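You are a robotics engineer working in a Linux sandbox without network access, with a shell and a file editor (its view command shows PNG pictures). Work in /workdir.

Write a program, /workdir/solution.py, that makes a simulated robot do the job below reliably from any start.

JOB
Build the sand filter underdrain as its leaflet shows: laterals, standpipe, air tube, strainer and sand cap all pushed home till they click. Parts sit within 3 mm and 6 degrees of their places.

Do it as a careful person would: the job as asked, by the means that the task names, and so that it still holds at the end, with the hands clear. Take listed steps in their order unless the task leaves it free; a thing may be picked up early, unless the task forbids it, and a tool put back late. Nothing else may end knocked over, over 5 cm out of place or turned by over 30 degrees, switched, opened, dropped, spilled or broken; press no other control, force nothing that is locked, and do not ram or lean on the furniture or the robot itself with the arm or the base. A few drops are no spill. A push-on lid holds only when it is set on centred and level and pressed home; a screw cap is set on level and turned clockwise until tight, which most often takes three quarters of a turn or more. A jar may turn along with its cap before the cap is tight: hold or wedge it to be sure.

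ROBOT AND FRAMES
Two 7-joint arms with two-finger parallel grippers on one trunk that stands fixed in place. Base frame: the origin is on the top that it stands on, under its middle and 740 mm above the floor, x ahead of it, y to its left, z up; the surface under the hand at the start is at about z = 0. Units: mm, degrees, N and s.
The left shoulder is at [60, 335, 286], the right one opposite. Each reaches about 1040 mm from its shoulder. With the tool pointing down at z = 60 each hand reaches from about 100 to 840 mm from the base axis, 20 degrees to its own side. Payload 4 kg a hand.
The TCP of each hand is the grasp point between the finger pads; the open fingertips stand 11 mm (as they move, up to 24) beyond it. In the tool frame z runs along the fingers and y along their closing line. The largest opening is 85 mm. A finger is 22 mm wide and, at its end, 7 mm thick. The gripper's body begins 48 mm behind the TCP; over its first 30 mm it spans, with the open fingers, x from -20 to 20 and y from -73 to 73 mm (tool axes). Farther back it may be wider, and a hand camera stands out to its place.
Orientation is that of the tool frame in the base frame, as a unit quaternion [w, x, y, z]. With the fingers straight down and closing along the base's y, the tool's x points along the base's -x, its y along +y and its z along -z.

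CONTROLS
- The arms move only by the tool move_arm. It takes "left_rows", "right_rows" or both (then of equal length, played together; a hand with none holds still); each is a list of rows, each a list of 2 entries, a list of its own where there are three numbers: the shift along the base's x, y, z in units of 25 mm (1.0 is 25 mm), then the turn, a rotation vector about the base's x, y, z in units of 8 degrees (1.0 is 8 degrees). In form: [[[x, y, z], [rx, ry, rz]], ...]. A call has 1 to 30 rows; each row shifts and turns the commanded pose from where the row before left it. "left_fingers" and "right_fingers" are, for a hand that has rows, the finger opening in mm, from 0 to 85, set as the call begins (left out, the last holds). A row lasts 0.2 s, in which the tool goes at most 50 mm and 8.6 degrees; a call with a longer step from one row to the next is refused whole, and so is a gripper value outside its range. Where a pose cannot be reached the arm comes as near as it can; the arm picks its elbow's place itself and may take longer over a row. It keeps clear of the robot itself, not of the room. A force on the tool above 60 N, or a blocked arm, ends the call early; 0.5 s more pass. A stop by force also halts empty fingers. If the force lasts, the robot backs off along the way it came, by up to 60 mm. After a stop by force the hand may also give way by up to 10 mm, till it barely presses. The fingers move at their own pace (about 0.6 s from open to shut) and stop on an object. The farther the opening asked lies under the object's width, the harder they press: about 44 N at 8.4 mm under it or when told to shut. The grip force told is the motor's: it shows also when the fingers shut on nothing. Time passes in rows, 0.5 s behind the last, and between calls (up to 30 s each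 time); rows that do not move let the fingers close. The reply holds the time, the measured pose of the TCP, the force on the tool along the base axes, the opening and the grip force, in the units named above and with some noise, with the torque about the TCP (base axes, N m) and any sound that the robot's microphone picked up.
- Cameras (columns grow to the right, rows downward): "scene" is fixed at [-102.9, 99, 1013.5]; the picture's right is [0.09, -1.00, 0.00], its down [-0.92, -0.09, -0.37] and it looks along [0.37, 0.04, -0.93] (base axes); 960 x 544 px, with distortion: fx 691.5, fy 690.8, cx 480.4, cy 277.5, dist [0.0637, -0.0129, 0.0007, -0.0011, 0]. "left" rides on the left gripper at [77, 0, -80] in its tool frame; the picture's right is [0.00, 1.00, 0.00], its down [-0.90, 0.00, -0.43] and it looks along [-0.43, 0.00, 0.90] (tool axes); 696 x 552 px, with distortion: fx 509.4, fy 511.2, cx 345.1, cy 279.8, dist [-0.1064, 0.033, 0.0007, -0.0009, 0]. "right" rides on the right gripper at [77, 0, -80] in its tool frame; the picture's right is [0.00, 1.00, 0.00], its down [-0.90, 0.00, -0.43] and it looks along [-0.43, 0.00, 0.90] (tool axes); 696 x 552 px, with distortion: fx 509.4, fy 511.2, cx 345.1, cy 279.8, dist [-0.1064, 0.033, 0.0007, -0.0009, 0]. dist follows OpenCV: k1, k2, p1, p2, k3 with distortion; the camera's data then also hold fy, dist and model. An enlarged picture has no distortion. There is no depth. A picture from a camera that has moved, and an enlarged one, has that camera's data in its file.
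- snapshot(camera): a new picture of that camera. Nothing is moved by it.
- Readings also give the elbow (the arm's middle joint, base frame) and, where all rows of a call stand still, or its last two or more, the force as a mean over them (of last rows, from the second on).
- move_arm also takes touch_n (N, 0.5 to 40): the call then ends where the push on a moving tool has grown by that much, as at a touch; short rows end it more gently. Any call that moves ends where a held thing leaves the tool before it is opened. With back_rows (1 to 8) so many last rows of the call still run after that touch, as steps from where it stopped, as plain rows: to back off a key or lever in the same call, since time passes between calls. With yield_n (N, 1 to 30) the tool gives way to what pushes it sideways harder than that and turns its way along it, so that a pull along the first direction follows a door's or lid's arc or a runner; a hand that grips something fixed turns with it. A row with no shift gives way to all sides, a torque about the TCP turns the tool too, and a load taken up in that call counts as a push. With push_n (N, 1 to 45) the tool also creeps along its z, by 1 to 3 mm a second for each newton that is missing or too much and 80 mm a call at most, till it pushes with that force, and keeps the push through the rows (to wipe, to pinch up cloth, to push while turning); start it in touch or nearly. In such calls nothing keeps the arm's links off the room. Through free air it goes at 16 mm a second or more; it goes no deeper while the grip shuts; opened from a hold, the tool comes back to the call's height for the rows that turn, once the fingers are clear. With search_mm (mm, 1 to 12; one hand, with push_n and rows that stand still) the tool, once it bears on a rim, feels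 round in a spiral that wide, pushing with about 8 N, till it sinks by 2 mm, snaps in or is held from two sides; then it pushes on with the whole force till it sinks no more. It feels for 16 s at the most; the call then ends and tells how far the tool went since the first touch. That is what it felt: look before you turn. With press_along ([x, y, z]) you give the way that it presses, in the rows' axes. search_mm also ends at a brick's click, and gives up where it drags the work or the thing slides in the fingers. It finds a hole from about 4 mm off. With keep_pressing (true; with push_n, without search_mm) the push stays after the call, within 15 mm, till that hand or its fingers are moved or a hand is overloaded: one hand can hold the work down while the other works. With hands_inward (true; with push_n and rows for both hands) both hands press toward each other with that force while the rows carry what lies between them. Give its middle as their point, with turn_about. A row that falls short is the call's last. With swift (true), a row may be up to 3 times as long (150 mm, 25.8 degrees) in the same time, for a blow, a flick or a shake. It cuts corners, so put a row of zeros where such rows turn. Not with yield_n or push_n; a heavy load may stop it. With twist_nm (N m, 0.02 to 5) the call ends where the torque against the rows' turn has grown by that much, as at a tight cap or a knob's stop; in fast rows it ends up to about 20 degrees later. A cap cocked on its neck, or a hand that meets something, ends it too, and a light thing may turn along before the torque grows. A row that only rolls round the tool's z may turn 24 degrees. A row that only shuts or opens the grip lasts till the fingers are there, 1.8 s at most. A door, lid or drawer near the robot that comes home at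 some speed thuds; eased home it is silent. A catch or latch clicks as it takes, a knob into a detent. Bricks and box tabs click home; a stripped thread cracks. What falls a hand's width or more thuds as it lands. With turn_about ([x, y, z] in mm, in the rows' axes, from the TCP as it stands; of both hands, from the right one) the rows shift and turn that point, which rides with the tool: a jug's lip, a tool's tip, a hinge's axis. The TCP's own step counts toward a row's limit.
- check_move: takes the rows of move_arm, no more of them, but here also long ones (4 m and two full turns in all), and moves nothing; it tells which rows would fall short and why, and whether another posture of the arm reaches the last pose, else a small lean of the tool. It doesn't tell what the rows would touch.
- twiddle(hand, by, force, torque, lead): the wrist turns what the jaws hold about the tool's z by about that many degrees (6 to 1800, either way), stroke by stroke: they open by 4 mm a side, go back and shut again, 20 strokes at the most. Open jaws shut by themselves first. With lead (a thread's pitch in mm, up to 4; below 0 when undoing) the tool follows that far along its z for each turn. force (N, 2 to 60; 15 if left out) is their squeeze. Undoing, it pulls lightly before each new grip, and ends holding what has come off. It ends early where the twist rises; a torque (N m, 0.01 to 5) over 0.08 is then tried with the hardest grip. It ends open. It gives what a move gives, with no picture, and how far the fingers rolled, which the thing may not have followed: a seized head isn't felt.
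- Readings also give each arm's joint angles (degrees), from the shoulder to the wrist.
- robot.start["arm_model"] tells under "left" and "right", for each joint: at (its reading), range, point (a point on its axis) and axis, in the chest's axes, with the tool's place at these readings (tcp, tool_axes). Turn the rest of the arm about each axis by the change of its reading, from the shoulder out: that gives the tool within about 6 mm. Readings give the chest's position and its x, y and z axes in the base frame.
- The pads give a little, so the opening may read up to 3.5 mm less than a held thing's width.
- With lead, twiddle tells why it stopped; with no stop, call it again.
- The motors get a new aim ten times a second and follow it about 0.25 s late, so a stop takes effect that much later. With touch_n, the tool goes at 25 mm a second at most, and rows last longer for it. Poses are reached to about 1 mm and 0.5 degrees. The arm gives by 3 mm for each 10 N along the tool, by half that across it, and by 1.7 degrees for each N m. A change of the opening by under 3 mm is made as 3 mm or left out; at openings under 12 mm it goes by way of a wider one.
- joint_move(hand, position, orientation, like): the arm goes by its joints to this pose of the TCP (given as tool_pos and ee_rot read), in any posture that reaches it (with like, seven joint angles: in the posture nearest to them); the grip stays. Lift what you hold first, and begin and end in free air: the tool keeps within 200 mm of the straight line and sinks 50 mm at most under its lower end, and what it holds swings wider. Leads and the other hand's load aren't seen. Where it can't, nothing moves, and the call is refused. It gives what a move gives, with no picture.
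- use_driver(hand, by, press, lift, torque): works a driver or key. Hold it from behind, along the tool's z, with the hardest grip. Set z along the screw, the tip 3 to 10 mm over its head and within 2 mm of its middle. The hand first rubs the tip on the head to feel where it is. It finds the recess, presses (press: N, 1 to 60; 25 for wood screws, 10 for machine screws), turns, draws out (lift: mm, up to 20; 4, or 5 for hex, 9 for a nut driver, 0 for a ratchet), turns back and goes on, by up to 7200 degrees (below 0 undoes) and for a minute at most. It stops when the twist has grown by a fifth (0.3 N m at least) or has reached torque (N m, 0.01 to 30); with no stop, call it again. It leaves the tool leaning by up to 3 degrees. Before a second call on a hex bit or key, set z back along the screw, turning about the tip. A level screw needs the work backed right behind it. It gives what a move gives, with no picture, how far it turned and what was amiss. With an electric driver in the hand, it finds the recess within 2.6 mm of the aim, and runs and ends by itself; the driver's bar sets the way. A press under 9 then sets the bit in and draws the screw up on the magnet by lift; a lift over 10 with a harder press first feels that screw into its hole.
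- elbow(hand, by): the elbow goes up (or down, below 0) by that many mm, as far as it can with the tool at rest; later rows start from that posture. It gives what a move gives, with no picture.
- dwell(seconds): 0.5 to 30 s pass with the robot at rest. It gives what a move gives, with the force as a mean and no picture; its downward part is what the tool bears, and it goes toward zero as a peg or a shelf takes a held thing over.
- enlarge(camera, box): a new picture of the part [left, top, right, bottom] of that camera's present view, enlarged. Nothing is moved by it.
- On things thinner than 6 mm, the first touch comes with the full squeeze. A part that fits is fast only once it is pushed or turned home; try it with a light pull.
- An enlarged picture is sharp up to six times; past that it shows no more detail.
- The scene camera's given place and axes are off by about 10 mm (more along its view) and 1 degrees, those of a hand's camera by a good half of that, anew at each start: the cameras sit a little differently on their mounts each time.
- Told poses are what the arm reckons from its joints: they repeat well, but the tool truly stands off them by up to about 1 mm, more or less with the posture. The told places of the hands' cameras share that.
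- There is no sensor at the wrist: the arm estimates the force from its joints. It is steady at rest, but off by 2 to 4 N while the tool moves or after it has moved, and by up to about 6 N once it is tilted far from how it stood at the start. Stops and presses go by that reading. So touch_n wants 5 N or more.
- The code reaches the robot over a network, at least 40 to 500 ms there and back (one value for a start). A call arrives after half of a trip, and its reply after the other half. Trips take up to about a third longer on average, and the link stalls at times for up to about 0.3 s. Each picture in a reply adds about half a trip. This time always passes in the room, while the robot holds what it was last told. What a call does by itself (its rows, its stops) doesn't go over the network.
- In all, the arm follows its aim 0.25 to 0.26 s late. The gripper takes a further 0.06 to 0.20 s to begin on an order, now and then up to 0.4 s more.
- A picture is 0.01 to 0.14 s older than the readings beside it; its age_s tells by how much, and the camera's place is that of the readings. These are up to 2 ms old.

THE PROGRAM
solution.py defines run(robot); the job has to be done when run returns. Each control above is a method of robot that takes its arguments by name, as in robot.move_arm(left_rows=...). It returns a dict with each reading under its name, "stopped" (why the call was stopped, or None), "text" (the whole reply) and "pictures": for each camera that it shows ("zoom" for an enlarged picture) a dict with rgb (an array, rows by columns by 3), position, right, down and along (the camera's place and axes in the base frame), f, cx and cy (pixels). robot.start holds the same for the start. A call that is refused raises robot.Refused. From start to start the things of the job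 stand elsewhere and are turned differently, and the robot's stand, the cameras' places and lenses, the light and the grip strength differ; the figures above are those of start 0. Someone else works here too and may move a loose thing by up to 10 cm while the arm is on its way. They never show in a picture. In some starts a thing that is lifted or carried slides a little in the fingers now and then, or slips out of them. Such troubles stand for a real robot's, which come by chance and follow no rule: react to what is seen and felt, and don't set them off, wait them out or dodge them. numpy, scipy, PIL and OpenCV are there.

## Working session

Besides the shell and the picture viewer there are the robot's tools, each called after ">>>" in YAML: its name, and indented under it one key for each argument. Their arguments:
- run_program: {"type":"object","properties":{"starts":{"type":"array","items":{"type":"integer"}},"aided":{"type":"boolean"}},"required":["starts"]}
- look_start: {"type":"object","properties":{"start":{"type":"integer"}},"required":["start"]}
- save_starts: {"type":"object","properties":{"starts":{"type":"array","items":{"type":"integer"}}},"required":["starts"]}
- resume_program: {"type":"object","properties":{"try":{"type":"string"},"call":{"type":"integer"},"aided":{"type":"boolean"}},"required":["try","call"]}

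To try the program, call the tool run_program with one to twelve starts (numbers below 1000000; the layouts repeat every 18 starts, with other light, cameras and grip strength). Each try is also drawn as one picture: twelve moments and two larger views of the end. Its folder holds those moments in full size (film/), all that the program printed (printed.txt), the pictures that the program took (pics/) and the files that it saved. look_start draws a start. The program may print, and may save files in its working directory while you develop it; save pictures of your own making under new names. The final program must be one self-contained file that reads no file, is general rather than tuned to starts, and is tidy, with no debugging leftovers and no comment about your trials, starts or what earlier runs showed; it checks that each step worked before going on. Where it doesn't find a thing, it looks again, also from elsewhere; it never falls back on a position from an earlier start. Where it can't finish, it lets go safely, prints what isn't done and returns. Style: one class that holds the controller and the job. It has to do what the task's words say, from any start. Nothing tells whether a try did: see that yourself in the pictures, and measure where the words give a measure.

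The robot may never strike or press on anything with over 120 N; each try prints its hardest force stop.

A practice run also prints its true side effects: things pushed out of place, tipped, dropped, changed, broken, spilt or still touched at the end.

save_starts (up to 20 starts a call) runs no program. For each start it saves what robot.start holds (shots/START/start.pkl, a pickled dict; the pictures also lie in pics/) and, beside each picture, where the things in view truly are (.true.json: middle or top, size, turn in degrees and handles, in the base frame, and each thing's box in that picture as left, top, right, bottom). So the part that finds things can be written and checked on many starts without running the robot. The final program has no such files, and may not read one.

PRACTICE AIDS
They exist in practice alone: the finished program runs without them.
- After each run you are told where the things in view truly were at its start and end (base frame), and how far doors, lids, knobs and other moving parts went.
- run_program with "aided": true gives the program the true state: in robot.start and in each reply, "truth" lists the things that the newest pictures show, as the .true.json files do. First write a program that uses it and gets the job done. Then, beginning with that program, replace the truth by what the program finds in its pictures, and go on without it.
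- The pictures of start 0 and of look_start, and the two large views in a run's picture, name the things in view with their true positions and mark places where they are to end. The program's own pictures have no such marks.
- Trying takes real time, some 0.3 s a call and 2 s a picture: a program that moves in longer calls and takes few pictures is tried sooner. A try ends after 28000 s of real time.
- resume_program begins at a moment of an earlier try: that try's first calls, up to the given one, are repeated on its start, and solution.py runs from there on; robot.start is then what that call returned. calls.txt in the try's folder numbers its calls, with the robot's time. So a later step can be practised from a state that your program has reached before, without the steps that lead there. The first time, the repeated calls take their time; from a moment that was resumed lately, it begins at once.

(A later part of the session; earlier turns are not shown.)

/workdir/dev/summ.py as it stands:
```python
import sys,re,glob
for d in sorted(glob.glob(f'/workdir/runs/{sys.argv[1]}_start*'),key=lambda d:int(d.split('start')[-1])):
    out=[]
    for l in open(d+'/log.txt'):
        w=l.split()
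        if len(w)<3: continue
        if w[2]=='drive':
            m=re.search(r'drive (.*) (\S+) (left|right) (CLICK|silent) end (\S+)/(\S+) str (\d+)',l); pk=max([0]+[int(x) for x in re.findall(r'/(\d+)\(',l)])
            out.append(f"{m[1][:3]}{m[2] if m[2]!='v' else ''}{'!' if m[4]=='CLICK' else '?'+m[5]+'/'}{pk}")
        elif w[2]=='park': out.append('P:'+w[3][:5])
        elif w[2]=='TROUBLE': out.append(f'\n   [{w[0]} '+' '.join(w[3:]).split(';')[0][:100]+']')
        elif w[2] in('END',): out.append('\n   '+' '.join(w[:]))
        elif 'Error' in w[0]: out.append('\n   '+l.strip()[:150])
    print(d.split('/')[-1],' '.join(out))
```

```bash
cd /workdir; grep -n "fit_part strainer" -A30 runs/029_start217/log.txt | cut -c1-250; for f in runs/029*/log.txt runs/022*/log.txt; do grep -H "drive strainer" $f | cut -c6-200; done
```

```text
206: 845 1278.2 fit_part strainer
207- 845 1278.2 grasp strainer left cost 133 lean 35 q[  86   48    0   86   41   60 -125]
208- 860 1301.4   settle strainer 0.92 1.00 [ 332.8 -148.    17.5] [-1.  -0.2  0. ] err [0.1 1.2 0.6] tilt 89.8/90
209- 866 1309.2   lifted w 15.5
210- 870 1320.8 insert left [-36.   0. 267.]
211- 872 1321.9   grip [0.87, 0.88] d [ 0.9  0.1 -1.  -0.   3.6  0. ] err [-1.  -0.6 -0.3] tilt 3.3/0
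212- 872 1321.9   seat [0.75] d [-0.3  1.9  0.4 -0.1  0.1 -0.2] err [0.  0.5 0.4] tilt 0.1/0
213- 877 1327.3   grip [0.86, 0.86] d [ 0.   0.4 -0.  -0.1 -0.1  0.1] err [-1.  -0.4 -0.3] tilt 0.2/3
214- 877 1327.3   seat [0.72] d [-0.2  0.1  0.5 -0.   0.   0. ] err [-0.2  0.6  0.9] tilt 0.1/0
215- 887 1337.2   drive strainer v left silent end 10.2/17 str 43 : 11.9/-1(0.2,2) 10.2/2(0.5,3) 10.1/9(0.4,1) 10.4/17(0.4,0) 10.5/2(0.3,2)
216- 890 1339.3   grip [0.86, 0.87] d [-0.2 -0.2  0.3  0.   0.1 -0.1] err [-0.1 -0.  -0.3] tilt 0.4/4
217- 890 1339.3   seat [0.73] d [-0.1 -0.  -0.1 -0.   0.   0.1] err [-0.4  0.4  0.8] tilt 0.2/0
218- 898 1347.5   drive strainer v left silent end 10.3/13 str 43 : 11.3/2(0.1,1) 10.4/7(0.1,1) 10.4/13(0.2,0) 10.5/5(0.6,2)
219- 901 1349.5   grip [0.87, 0.87] d [ 0.1  0.1 -0.1 -0.  -0.   0. ] err [-1.  -0.2 -0.5] tilt 0.2/4
220- 901 1349.5   seat [0.75] d [-0.2 -0.1  0.1  0.   0.1 -0. ] err [-1.   0.3  0.8] tilt 0.2/0
221- 915 1363.3   drive strainer v left CLICK end 0.1/18 str 43 : 12.1/2(0.1,2) 8.9/2(0.1,4) 1.3/6(0.2,5) 0.8/11(0.3,4) 0.0/18(0.2,4) 0.2/0(0.6,3)
222- 917 1366.1 ==== next_move
223- 921 1373.4   track 0.95 0.63 0.87 hub [322.7  61.3   9. ] lost []
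224- 921 1373.4 fit_part cap
225- 921 1373.4 grasp cap right cost 65 lean 90 q[ 71  44   0  80   0  56 -30]
226- 935 1395.9   settle cap 0.86 1.00 [243.9 189.7   9. ] [-0.  0.  1.] err [ 0.8 -1.3 -0. ] tilt 0.2/0
227- 941 1403.8   lifted w 40.0
228- 944 1409.0 insert right [  0.   0. 271.]
229- 946 1410.0   grip [0.92, 0.92] d [ 0.5  0.9  0.3  0.1 -0.   0. ] err [ 1.4 -1.1 -0. ] tilt 0.2/0
230- 946 1410.0   seat [0.53] d [ 1.1 -2.1  0.1  0.   0.  -0. ] err [ 0.8 -0.8  0.1] tilt 0.0/0
231- 951 1415.5   grip [0.94, 0.94] d [-0.  -0.1  0.2  0.   0.   0. ] err [ 1.3 -0.4  0. ] tilt 0.3/0
232- 951 1415.5   seat [0.57] d [ 1.2  0.2  1.1  0.  -0.1  0. ] err [ 2.1 -0.6  1.2] tilt 0.0/0
233- 970 1434.9   drive cap v right CLICK end -1.5/22 str 5567 : 15.5/2(0.7,2) 13.2/2(0.3,1) -0.2/7(0.0,4) -0.3/12(0.4,3) -0.3/15(0.6,3) -0.5/20(0.2,4) -1.5/22(0.2,4) -1.2/-3(0.6,2)
234- 976 1445.6 END cpu 143 undone []
029_start216/log.txt:1182 1965.8   drive strainer v right CLICK end 1.2/5 str 5609 : 11.3/-3(0.4,2) 2.0/4(0.4,1) 1.2/5(0.3,2) 1.3/-1(1.2,1)
029_start217/log.txt: 887 1337.2   drive strainer v left silent end 10.2/17 str 43 : 11.9/-1(0.2,2) 10.2/2(0.5,3) 10.1/9(0.4,1) 10.4/17(0.4,0) 10.5/2(0.3,2)
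029_start217/log.txt: 898 1347.5   drive strainer v left silent end 10.3/13 str 43 : 11.3/2(0.1,1) 10.4/7(0.1,1) 10.4/13(0.2,0) 10.5/5(0.6,2)
029_start217/log.txt: 915 1363.3   drive strainer v left CLICK end 0.1/18 str 43 : 12.1/2(0.1,2) 8.9/2(0.1,4) 1.3/6(0.2,5) 0.8/11(0.3,4) 0.0/18(0.2,4) 0.2/0(0.6,3)
029_start218/log.txt: 984 1713.8   drive strainer v right CLICK end 0.7/11 str 48 : 11.7/0(0.3,1) 9.6/-0(1.1,2) 1.9/4(0.9,2) 1.8/8(1.0,2) 1.0/11(0.8,2) 0.9/-1(1.0,1)
029_start219/log.txt: 833 1310.0   drive strainer v right CLICK end 1.3/12 str 49 : 13.3/1(0.5,0) 11.6/1(0.9,0) 8.9/2(0.4,0) 2.4/4(0.3,1) 2.2/8(0.5,1) 1.3/12(0.2,1) 1.3/2(0.6,1)
029_start220/log.txt: 948 1434.1   drive strainer v right CLICK end 1.0/11 str 50 : 13.6/2(0.3,0) 11.3/0(0.4,1) 8.6/-1(0.1,1) 2.2/6(0.2,1) 1.1/11(0.8,2) 1.1/-2(0.7,1)
029_start223/log.txt: 892 1544.0   drive strainer v right CLICK end 1.3/10 str 52 : 13.6/-0(1.0,1) 11.3/-1(0.4,1) 9.3/-0(0.6,2) 2.1/7(0.7,2) 1.5/10(0.5,3) 1.5/-2(1.0,1)
029_start224/log.txt: 885 1606.5   drive strainer v right CLICK end 1.6/12 str 4463 : 12.0/-0(0.8,0) 9.7/0(1.0,1) 2.5/6(0.5,1) 2.4/9(0.7,1) 1.6/12(0.6,1) 1.6/-1(0.2,0)
029_start225/log.txt: 898 1345.7   drive strainer v right CLICK end 1.5/13 str 8800 : 11.8/1(0.3,1) 9.1/0(0.2,1) 2.8/6(0.7,1) 2.6/11(0.8,1) 1.5/13(0.2,2) 1.6/2(0.6,1)
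029_start228/log.txt: 928 1388.4   drive strainer v right CLICK end 1.8/12 str 55 : 10.9/-1(0.4,1) 8.8/-0(0.8,0) 2.7/7(1.0,2) 2.6/10(0.7,2) 1.9/12(1.0,3) 1.9/-0(1.0,1)
029_start230/log.txt: 884 1432.5   drive strainer v left CLICK end 1.2/7 str 50 : 11.6/1(0.0,0) 8.7/1(0.2,0) 1.2/7(0.4,1) 1.2/3(0.5,2)
029_start232/log.txt: 967 1440.3   drive strainer v left CLICK end 1.2/6 str 51 : 11.2/2(0.4,1) 9.4/1(0.2,1) 1.4/6(0.7,1) 1.5/-3(0.6,0)
022_start112/log.txt: 946 1468.4   drive strainer v right CLICK end 1.7/13 str 5874 : 11.6/1(0.6,2) 9.3/1(0.4,1) 2.9/4(0.3,1) 2.8/7(0.1,1) 2.6/11(0.5,1) 1.7/13(0.0,1) 1.7/2(0.1,1)
022_start113/log.txt: 884 1394.5   drive strainer v right CLICK end 1.0/14 str 52 : 13.6/1(0.4,2) 11.1/1(0.9,0) 8.8/-1(0.5,1) 2.1/7(0.4,2) 2.0/11(0.6,1) 1.0/14(0.3,2) 1.0/1(0.7,1)
022_start114/log.txt: 893 1239.9   drive strainer v left CLICK end 0.9/10 str 56 : 12.1/-0(0.2,1) 9.6/0(0.2,1) 2.3/6(0.6,1) 1.1/10(0.6,1) 1.3/-3(0.4,1)
022_start116/log.txt: 913 1425.0   drive strainer v right CLICK end 1.4/14 str 8800 : 11.2/0(0.4,3) 8.7/2(0.3,1) 2.7/4(0.2,1) 2.6/7(0.4,2) 2.5/10(0.4,2) 1.4/14(0.4,3) 1.5/2(0.5,2)
022_start118/log.txt: 823 1256.7   drive strainer v left CLICK end 0.8/11 str 42 : 11.5/1(0.5,2) 10.0/1(0.8,1) 1.7/6(0.3,2) 0.9/11(0.7,3) 1.4/-1(0.4,1)
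022_start119/log.txt: 896 1411.6   drive strainer v left CLICK end 0.6/12 str 46 : 13.5/1(0.1,1) 10.9/1(0.3,1) 9.9/5(0.7,1) 6.3/2(0.6,2) 1.6/4(0.5,3) 1.4/9(0.8,4) 0.6/12(1.0,5) 0.7/2(1.2,2)
022_start120/log.txt: 922 1688.1   drive strainer v right CLICK end 1.3/12 str 54 : 12.1/3(0.6,1) 9.6/2(0.3,3) 2.7/4(0.3,3) 2.5/8(0.7,3) 1.4/12(0.6,2) 1.4/2(0.6,1)
022_start121/log.txt: 847 1342.9   drive strainer v right CLICK end 1.5/14 str 54 : 11.4/1(0.1,0) 9.2/0(0.3,1) 2.4/6(0.3,2) 2.3/9(0.5,1) 1.4/14(0.7,2) 1.5/1(0.8,2)
022_start125/log.txt: 870 1214.6   drive strainer v left CLICK end 1.3/6 str 56 : 12.1/2(0.6,2) 9.1/1(0.2,1) 1.4/6(0.7,1) 1.5/1(1.0,2)
```

>>> resume_program:
  try: "029_start231"
  call: 535
  aided: true

```text
start 231: the program ran to its end; ended at 1663 s after 502 calls; force stops 0; side effects: none; picture: runs/032_start231/film.png
truly, at the start (base frame, mm): tube brace middle [429.0, -20.0, 15.0], turned 145.0 degrees; diffuser basket middle [435.0, -111.0, 34.0], turned 79.0 degrees; slotted lateral middle [212.0, 302.0, 27.0], turned 0.0 degrees; slotted lateral middle [264.0, 302.0, 27.0], turned 0.0 degrees; slotted lateral middle [316.0, 302.0, 27.0], turned 0.0 degrees; slotted lateral middle [368.0, 302.0, 27.0], turned 0.0 degrees; slotted lateral middle [420.0, 302.0, 27.0], turned 0.0 degrees; slotted lateral middle [472.0, 302.0, 27.0], turned 0.0 degrees; grey standpipe middle [320.0, -222.0, 31.0], turned -90.0 degrees; air tube middle [489.0, -116.0, 27.0], turned 180.0 degrees; air strainer middle [230.0, -50.0, 17.0], turned 96.0 degrees; sand cap middle [213.0, -103.0, 18.0], turned -30.0 degrees; vacuum head leaflet middle [619.0, 390.0, 133.0], turned -90.0 degrees; underdrain hub middle [320.0, 60.0, 44.0],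 turned -90.0 degrees; underdrain board middle [340.0, 60.0, 14.0], turned -90.0 degrees; underdrain leaflet middle [619.0, -40.0, 133.0], turned -90.0 degrees
truly, at the end (base frame, mm): tube brace middle [313.0, 60.0, 215.0], turned -82.0 degrees; diffuser basket middle [324.0, 61.0, 246.0], turned 104.0 degrees; slotted lateral middle [240.0, 97.0, 39.0], turned 67.0 degrees; slotted lateral middle [398.0, 117.0, 39.0], turned 127.0 degrees; slotted lateral middle [313.0, 153.0, 39.0], turned 7.0 degrees; slotted lateral middle [251.0, 5.0, 39.0], turned -53.0 degrees; slotted lateral middle [337.0, -30.0, 39.0], turned -173.0 degrees; slotted lateral middle [410.0, 26.0, 39.0], turned -113.0 degrees; grey standpipe middle [325.0, 61.0, 175.0], turned 26.0 degrees; air tube middle [289.0, 57.0, 171.0], turned 22.0 degrees; air strainer middle [289.0, 57.0, 290.0], turned 170.0 degrees; sand cap middle [325.0, 61.0, 289.0], turned -47.0 degrees; kit box leaflet middle [504.0, -460.0, 121.0], turned -90.0 degrees; orange swim shorts middle [360.0, 573.0, 9.0], its own corners (two of the hem, then the upper outer ends) [[422.0, 391.0, 4.0], [436.0, 411.0, 13.0], [514.0, 525.0, 2.0], [514.0, 514.0, 14.0]], the middle of its top edge [518.0, 704.0, 17.0], 33% lying open; teal swim shirt middle [304.0, -419.0, 11.0], its own corners (two of the hem, then the upper outer ends) [[280.0, -299.0, 13.0], [346.0, -301.0, 9.0], [374.0, -388.0, 9.0], [232.0, -386.0, 11.0]], the middle of its top edge [302.0, -294.0, 8.0], 27% lying open; silver electrode plate middle [165.0, -585.0, 71.0], turned -90.0 degrees
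END t 1663.2
```

```bash
cd /workdir; python3 dev/summ.py 032; grep -E "holding|drive|STOP|TROUBLE|BUG|park|grasp|air tube" runs/032_start231/log.txt | cut -c1-240
```

```text
032_start231 P:air lat337!31 sta!34 air?18.5/14 air!17 bra?0.0/10 bas?-0.7/11 str!11 
   [977 the cap is not in the fingers] cap!20 
   1037 1663.2 END cpu 29 undone []
 545  931.2 park air tube
 545  931.2 grasp air tube right cost 116 lean -0 q[26 35  0 96  0 49 65]
 559  958.6   settle air tube 0.92 0.81 [492.1   0.4  26.8] [-0. -1. -0.] err [-0.3 -0.6 -0.4] tilt 90.1/90
 580  997.2 grasp lateral left cost 134 lean 35 q[-25  40   0 104 -38  58 142]
 623 1069.3   holding F [-7.4 -2.2 37. ] at [324.3  58.  104.2] [ 0.  -0.3 -1. ] planned [324.2  57.5 104.8]
 649 1098.8   drive lateral 337 left CLICK end -0.1/31 str 46 : 14.8/-0(0.4,2) 12.3/0(0.4,1) 1.7/5(0.1,2) 1.4/12(0.1,0) 1.4/16(0.2,1) 1.5/20(0.3,1) 1.2/26(0.4,2) 0.8/29(0.7,2) -0.1/31(0.7,1) -0.2/1(0.8,3)
 666 1130.5 grasp standpipe right cost 95 lean 35 q[ -4  46 -28 100   8  72 153]
 719 1215.1   drive standpipe v right CLICK end -0.1/34 str 52 : 26.4/1(0.8,1) 23.7/1(0.3,1) 21.6/1(0.3,1) 1.1/6(0.8,0) 1.1/10(0.9,1) 1.0/16(0.9,1) 0.9/21(0.9,1) 0.9/27(0.9,2) 0.8/31(1.3,2) -0.1/34(0.8,2) 0.0/1(0.8,2)
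 728 1229.1 fit_part air tube
 728 1229.1 grasp air tube left cost 124 lean 45 q[-14  51 -26 101  12  78 161]
 740 1253.1   settle air tube 0.88 0.72 [168.7 312.1  13.7] [ 1. -0.  0.] err [1.7 0.6 1.5] tilt 89.6/90
 767 1292.6   drive air tube v left silent end 18.5/14 str 48 : 18.8/5(0.4,0) 18.6/14(1.2,1) 18.7/4(1.1,1)
 787 1315.0   drive air tube v left CLICK end -2.0/17 str 47 : 18.1/1(0.6,0) 15.6/1(1.0,1) 13.6/1(0.7,1) -0.6/6(0.7,1) -0.8/11(1.0,0) -1.9/17(0.7,2) -1.6/2(0.6,1)
 794 1326.3 grasp brace left cost 101 lean 50 q[  7  41   0 111 -19  66 -14]
 845 1392.4   drive brace v left silent end 0.0/10 str 52 : 88.0/1(0.5,0) 86.0/1(0.5,1) 0.0/6(0.9,1) 0.0/10(0.9,1) 1.5/1(0.3,1)
 852 1402.4 grasp basket right cost 62 lean 90 q[ 31  30   0 103   2  48 -19]
 915 1484.6   drive basket v right silent end -0.7/11 str 3258 : 74.7/1(0.9,1) 73.9/1(0.3,1) -0.8/6(0.9,1) -0.8/8(1.0,1) -0.7/11(0.7,1) 0.0/2(0.5,1)
 922 1495.1 grasp strainer right cost 50 lean 90 q[ 45  45   0  75   0  60 -76]
 958 1542.1   drive strainer v right CLICK end 2.2/11 str 7511 : 11.1/1(0.3,1) 8.7/1(0.2,1) 3.4/5(0.8,2) 3.1/9(0.8,1) 2.2/11(0.8,2) 2.3/3(1.1,3)
 964 1549.6 grasp cap right cost 75 lean 70 q[ 69  29   0 116  12  53  21]
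 977 1572.0 TROUBLE the cap is not in the fingers
 986 1586.2 grasp cap left cost 79 lean 70 q[ 56  43   0  86 -25  54 -74]
1032 1653.8   drive cap v left CLICK end -1.5/20 str 105 : 15.5/0(0.4,1) 12.8/1(0.7,1) -0.5/7(0.5,2) -0.7/14(0.5,2) -0.9/17(0.6,2) -1.5/20(0.7,2) -1.5/-0(1.0,3)
```

```bash
cd /workdir; cp -r src src_v4; awk 'length>104{print FILENAME":"FNR": "length": "$0}' src/*.py; awk '{c[int(length/5)*5]++} END{for(k in c) if(k>=95) print k,c[k]}' src/*.py | sort -n; python3 -m pyflakes dev/main.py 2>&1 | head; python3 -m pycodestyle --version
```

```text
src/10_models.py:6: 108: ROAD_MAPS = [(15, 1), (35, 1), (15, 14), (70, 1), (10, 8), (25, 20), (50, 1)]    # scatter, strides recalled
src/10_models.py:146: 110:         turning_grips=astride(68, (9, 4)), pushes=behind((45, 55, 35, 22, 10), 124, flips=(0, 180), before=0),
src/20_class.py:13: 108:             Record(kind=kind, pose=None, last=None, grip=None, seat=None, home=False, presses=0, parkings=0)
src/40_sight.py:32: 105:         return self.view_of(view.hand, self.robot.enlarge(camera=view.hand, box=box)["pictures"]["zoom"])
src/40_sight.py:44: 107:                          y * gain + 2 * p2 * x * y + p1 * (r2 + 2 * y * y)], -1) * view.focal + view.centre
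src/45_find.py:58: 106:             yaws = {"board": range(-30, 31, 3), "hub": range(-30, 30, 6), "brace": range(0, 360, 10)}.get(
src/45_find.py:76: 105:                     axis = self.part_balls(kind, frame(place, turn(Z, yaws[cell])) @ rest)[:, :3] - 3 * Z
src/45_find.py:131: 106:         """A pose shifted along the line of sight, which a picture tells least of, till it has support."""
src/45_find.py:133: 110:         skin = np.concatenate([offset * X + r * circle + z * Z for offset, section in KINDS[thing.kind].turned
src/45_find.py:155: 107:         """The air tube's ends look alike. In its rack the lower one points inward; then it is followed."""
src/45_find.py:167: 111:             if self.aim_camera(hand, self.middle(thing.kind, pose), 280, range(0, 360, 30), SLANTS + (0, -35)):
src/45_find.py:169: 106:                 fit = self.fit(view, shape, pose, (2, 2, 2, 1.5, 1.5, 1.5), solids=self.neighbours(thing))
src/45_find.py:202: 107:                     fit = self.settle(self.close_up(view, thing.kind, thing.pose, 15), thing, [thing.pose])
src/45_find.py:204: 118:                     fit = self.surest(self.fit(view, shape, thing.pose @ spin(Z, yaw), (size, size, 0.3, 0.2, 0.2, 3),
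src/45_find.py:250: 106:             if self.aim_camera(hand, top + offset, 200, heading + np.array([0, 15, -15]), SLANTS + slant):
src/50_plan.py:80: 108:             alike = not fitting and any(np.allclose(grips[choice, :3, :3], grips[k, :3, :3]) for k in tried)
src/50_plan.py:84: 110:             give, ways = self.givings(hand, thing, goals, grips[choice][None], fitting), take.choice == choice
src/50_plan.py:86: 115:             onward[ways] = (self.effort(take.track[ways, -1], give.track[:, 0]) + give.cost).min(1, initial=np.inf)
src/50_plan.py:100: 107:                 cost += 200 * (hand == ways.hand) * np.exp(-self.effort(posture, ways.track[:, 0])[0] / 20)
src/50_plan.py:147: 106:         loose = [solid for other in self.loose(thing) for solid in self.solids_of(other.kind, other.pose)]
src/50_plan.py:174: 105:         obstacles = self.star() + self.room[1:] + self.neighbours(thing)[1:]    # all but table and board
src/50_plan.py:177: 107:             grid = (frame(spots[:, None], turn(Z, np.arange(0, 360, 30))) @ self.resting(thing.kind, tilt))
src/50_plan.py:178: 108:             gaps = self.clearance(thing.kind, grid.reshape(-1, 4, 4), obstacles, 45).reshape(len(spots), -1)
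src/60_job.py:102: 105:         """Brings the held part onto its seat's axis, just short of it; gives the tool's pose at home."""
src/60_job.py:202: 106:         seat = min(self.free_seats(thing.kind), key=lambda s: norm((self.hub.pose @ s - way.pose)[:3, 3]))
src/60_job.py:205: 105:         thing.seat, thing.pose, thing.home = seat, self.hub.pose @ seat, self.clicked or not shape.clicks
src/60_job.py:236: 110:             return self.clearance(other.kind, other.pose[None], self.solids_of(thing.kind, thing.pose), 99)[0]
src/60_job.py:243: 108:             way = self.choose([self.carries(hand, part, starts, goals, False, penalties) for hand in OTHER])
src/60_job.py:306: 108:             if self.gaps(hand, self.joints(hand)[None], self.carried_balls(hand), self.solids()).min() < 20:
95 90
python3.13: No module named pyflakes
python3.13: No module named pycodestyle
```

```bash
cd /workdir; awk 'length>100 && length<=104{print FILENAME":"FNR": "$0}' src/*.py | sed 's/^src.//' 
```

```text
10_models.py:9: FINGER_PLAY = (14, 7)   # how much wider than a part the fingers open: as a rule, and in a tight place
10_models.py:27: VIEWPOINTS = [((270, 85, 0), (0, 0), 560), ((230, 260, 0), (0, 0), 520), ((230, -120, 0), (0, 0), 520),
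10_models.py:28:               ((400, 85, 0), (0, 10), 480), ((120, 85, 0), (0, 20), 480), ((250, 480, 0), (0, 0), 520),
10_models.py:88:     return [(20 + 25 * i + abs(shift) + abs(roll) / 2, spin(Z, roll) @ frame(middle * Z, turn(Y, lean))
10_models.py:137:         solids=[*[block((-25.3, 25.3), (-43.8, 43.8), (13, 46.3), spin(Z, a)) for a in (0, 60, 120)],
10_models.py:147:         seats=[spin(Z, a) @ frame((30, 0, 30), turn(Y, 90)) for a in BRANCHES], depth=14, catch=3.5),
10_models.py:149:         240, 19.5, [(-0.24, -0.07), (0.19, 0.38), (-0.7, 0.15)], rests=[90], twins=[0, 180], raised=2.5,
10_models.py:160:         width=8, grips=beside((45, 35, 55, 25, 10), (9, 3), (90,)), turning_grips=astride(116, (3, 0)),
10_models.py:165:                 (-TUBE_OFFSET, [(6.1, 0), (8.5, 0), (8.5, 12), (6.1, 12), (4.6, 10.5), (4.6, 1.5)])],
10_models.py:182:         turned=[(0, [(4.2, 12), (4.2, 1.2), (5.6, 0), (8, 0), (8, 24.5), (6.4, 26), (0, 26), (0, 12)])],
30_arm.py:66:         for link, side in ((elbow, shoulder_side), (span - elbow, 1), (goals[:, :3, 2], wrist_side)):
30_arm.py:188:         return 0.35 * cdist(np.reshape(starts, (-1, 7)) * weights, np.reshape(goals, (-1, 7)) * weights)
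30_arm.py:259:         harmless = [f"({side} hand): the held thing left" for side in OTHER if not self.arms[side].load]
40_sight.py:89:                         outward = turn(Z, np.degrees(bearing + side * np.arccos(grazing / away))) @ X
40_sight.py:168:             offsets = np.arange(-7, 8) + (right - left) / (4 * middle - 2 * left - 2 * right).clip(1e-6)
40_sight.py:197:         """Finds how the camera truly sits on the hand, from fits of the hub; gives the hub's pose."""
40_sight.py:205:                 pixels = self.project(fit.view, moved(guess @ screw(steps[6:12]), fit.points) + stray)
45_find.py:23:         return BOARD_TOP * (np.abs(moved(inv(self.board.pose), point[None])[0, :2]) < BOARD_HALF).all()
45_find.py:41:                     shadow = eye + corners * (CHART[0, 0, 2] - eye[2]) / corners[:, 2:].clip(None, -1)
45_find.py:77:                     cradled = distance(self.solids_of("board", self.board.pose)[2:], axis, 9).min() < 5
45_find.py:90:         for good_enough, guesses in ((0.8, self.tipped), (0.6, self.propped)) if shape.width else ():
45_find.py:112:         return middle @ spin(np.cross(Z, outward), [0, 10, 25] if at_edge else [0]) @ inv(middle) @ pose
45_find.py:149:             view = self.close_up(chart.view, thing.kind, poses[0], 22) if shape.width else chart.view
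45_find.py:205:                                                solids=solids) for yaw in (0, -7, 7) for size in (3, 12))
50_plan.py:9:         return pose @ spin(Z, np.degrees(np.arctan2(-pose[2, 1], -pose[2, 0])) + np.arange(0, 360, 15))
50_plan.py:30:             index, track, cost = self.stations(hand, paths[first:first + BATCH], balls, solids, other)
50_plan.py:34:                       grip=grips[grip[index]], track=track, cost=cost + 60 * np.abs(tools[index, 2, 1]))
50_plan.py:69:         return (HARDEST_PUSH - self.strength(ways.hand, ways.track[:, 2], ways.pose[:, :3, 2])).clip(0)
50_plan.py:130:         return (distance(solids, moved(poses, balls[:, :3]), balls[:, 3] + limit) - balls[:, 3]).min(1)
60_job.py:57:         return thing.kind == "lateral" and distance(self.solids_of("hub", self.hub.pose), tip, 5)[0] < 3
60_job.py:81:         fits = [self.fit(view, shape, tool @ thing.grip @ frame(slide * Z), spread, pads, focus=focus)
60_job.py:96:             fit = self.fit(view, shape, self.hub.pose, np.multiply((1.5, 1.5, 1, 0.2, 0.2, 1), scale),
60_job.py:112:         """Goes along an axis to the tool's pose at home, in short steps, and pushes with up to limit.
60_job.py:120:         tip, catch = (load.grip[:, 3], KINDS[load.kind].catch) if load else ((0, 0, 0, 1), CATCH_ZONE)
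60_job.py:127:             if self.clicked or push > (limit if backed and short < catch else JAM) or short < -OVERRUN:
60_job.py:175:             short, _ = self.drive(hand, home, axis, shape.depth, HARDEST_PUSH if shape.clicks else JAM)
60_job.py:326:         """Does a step, and after a setback gets ready for another; tells whether it went through."""
```

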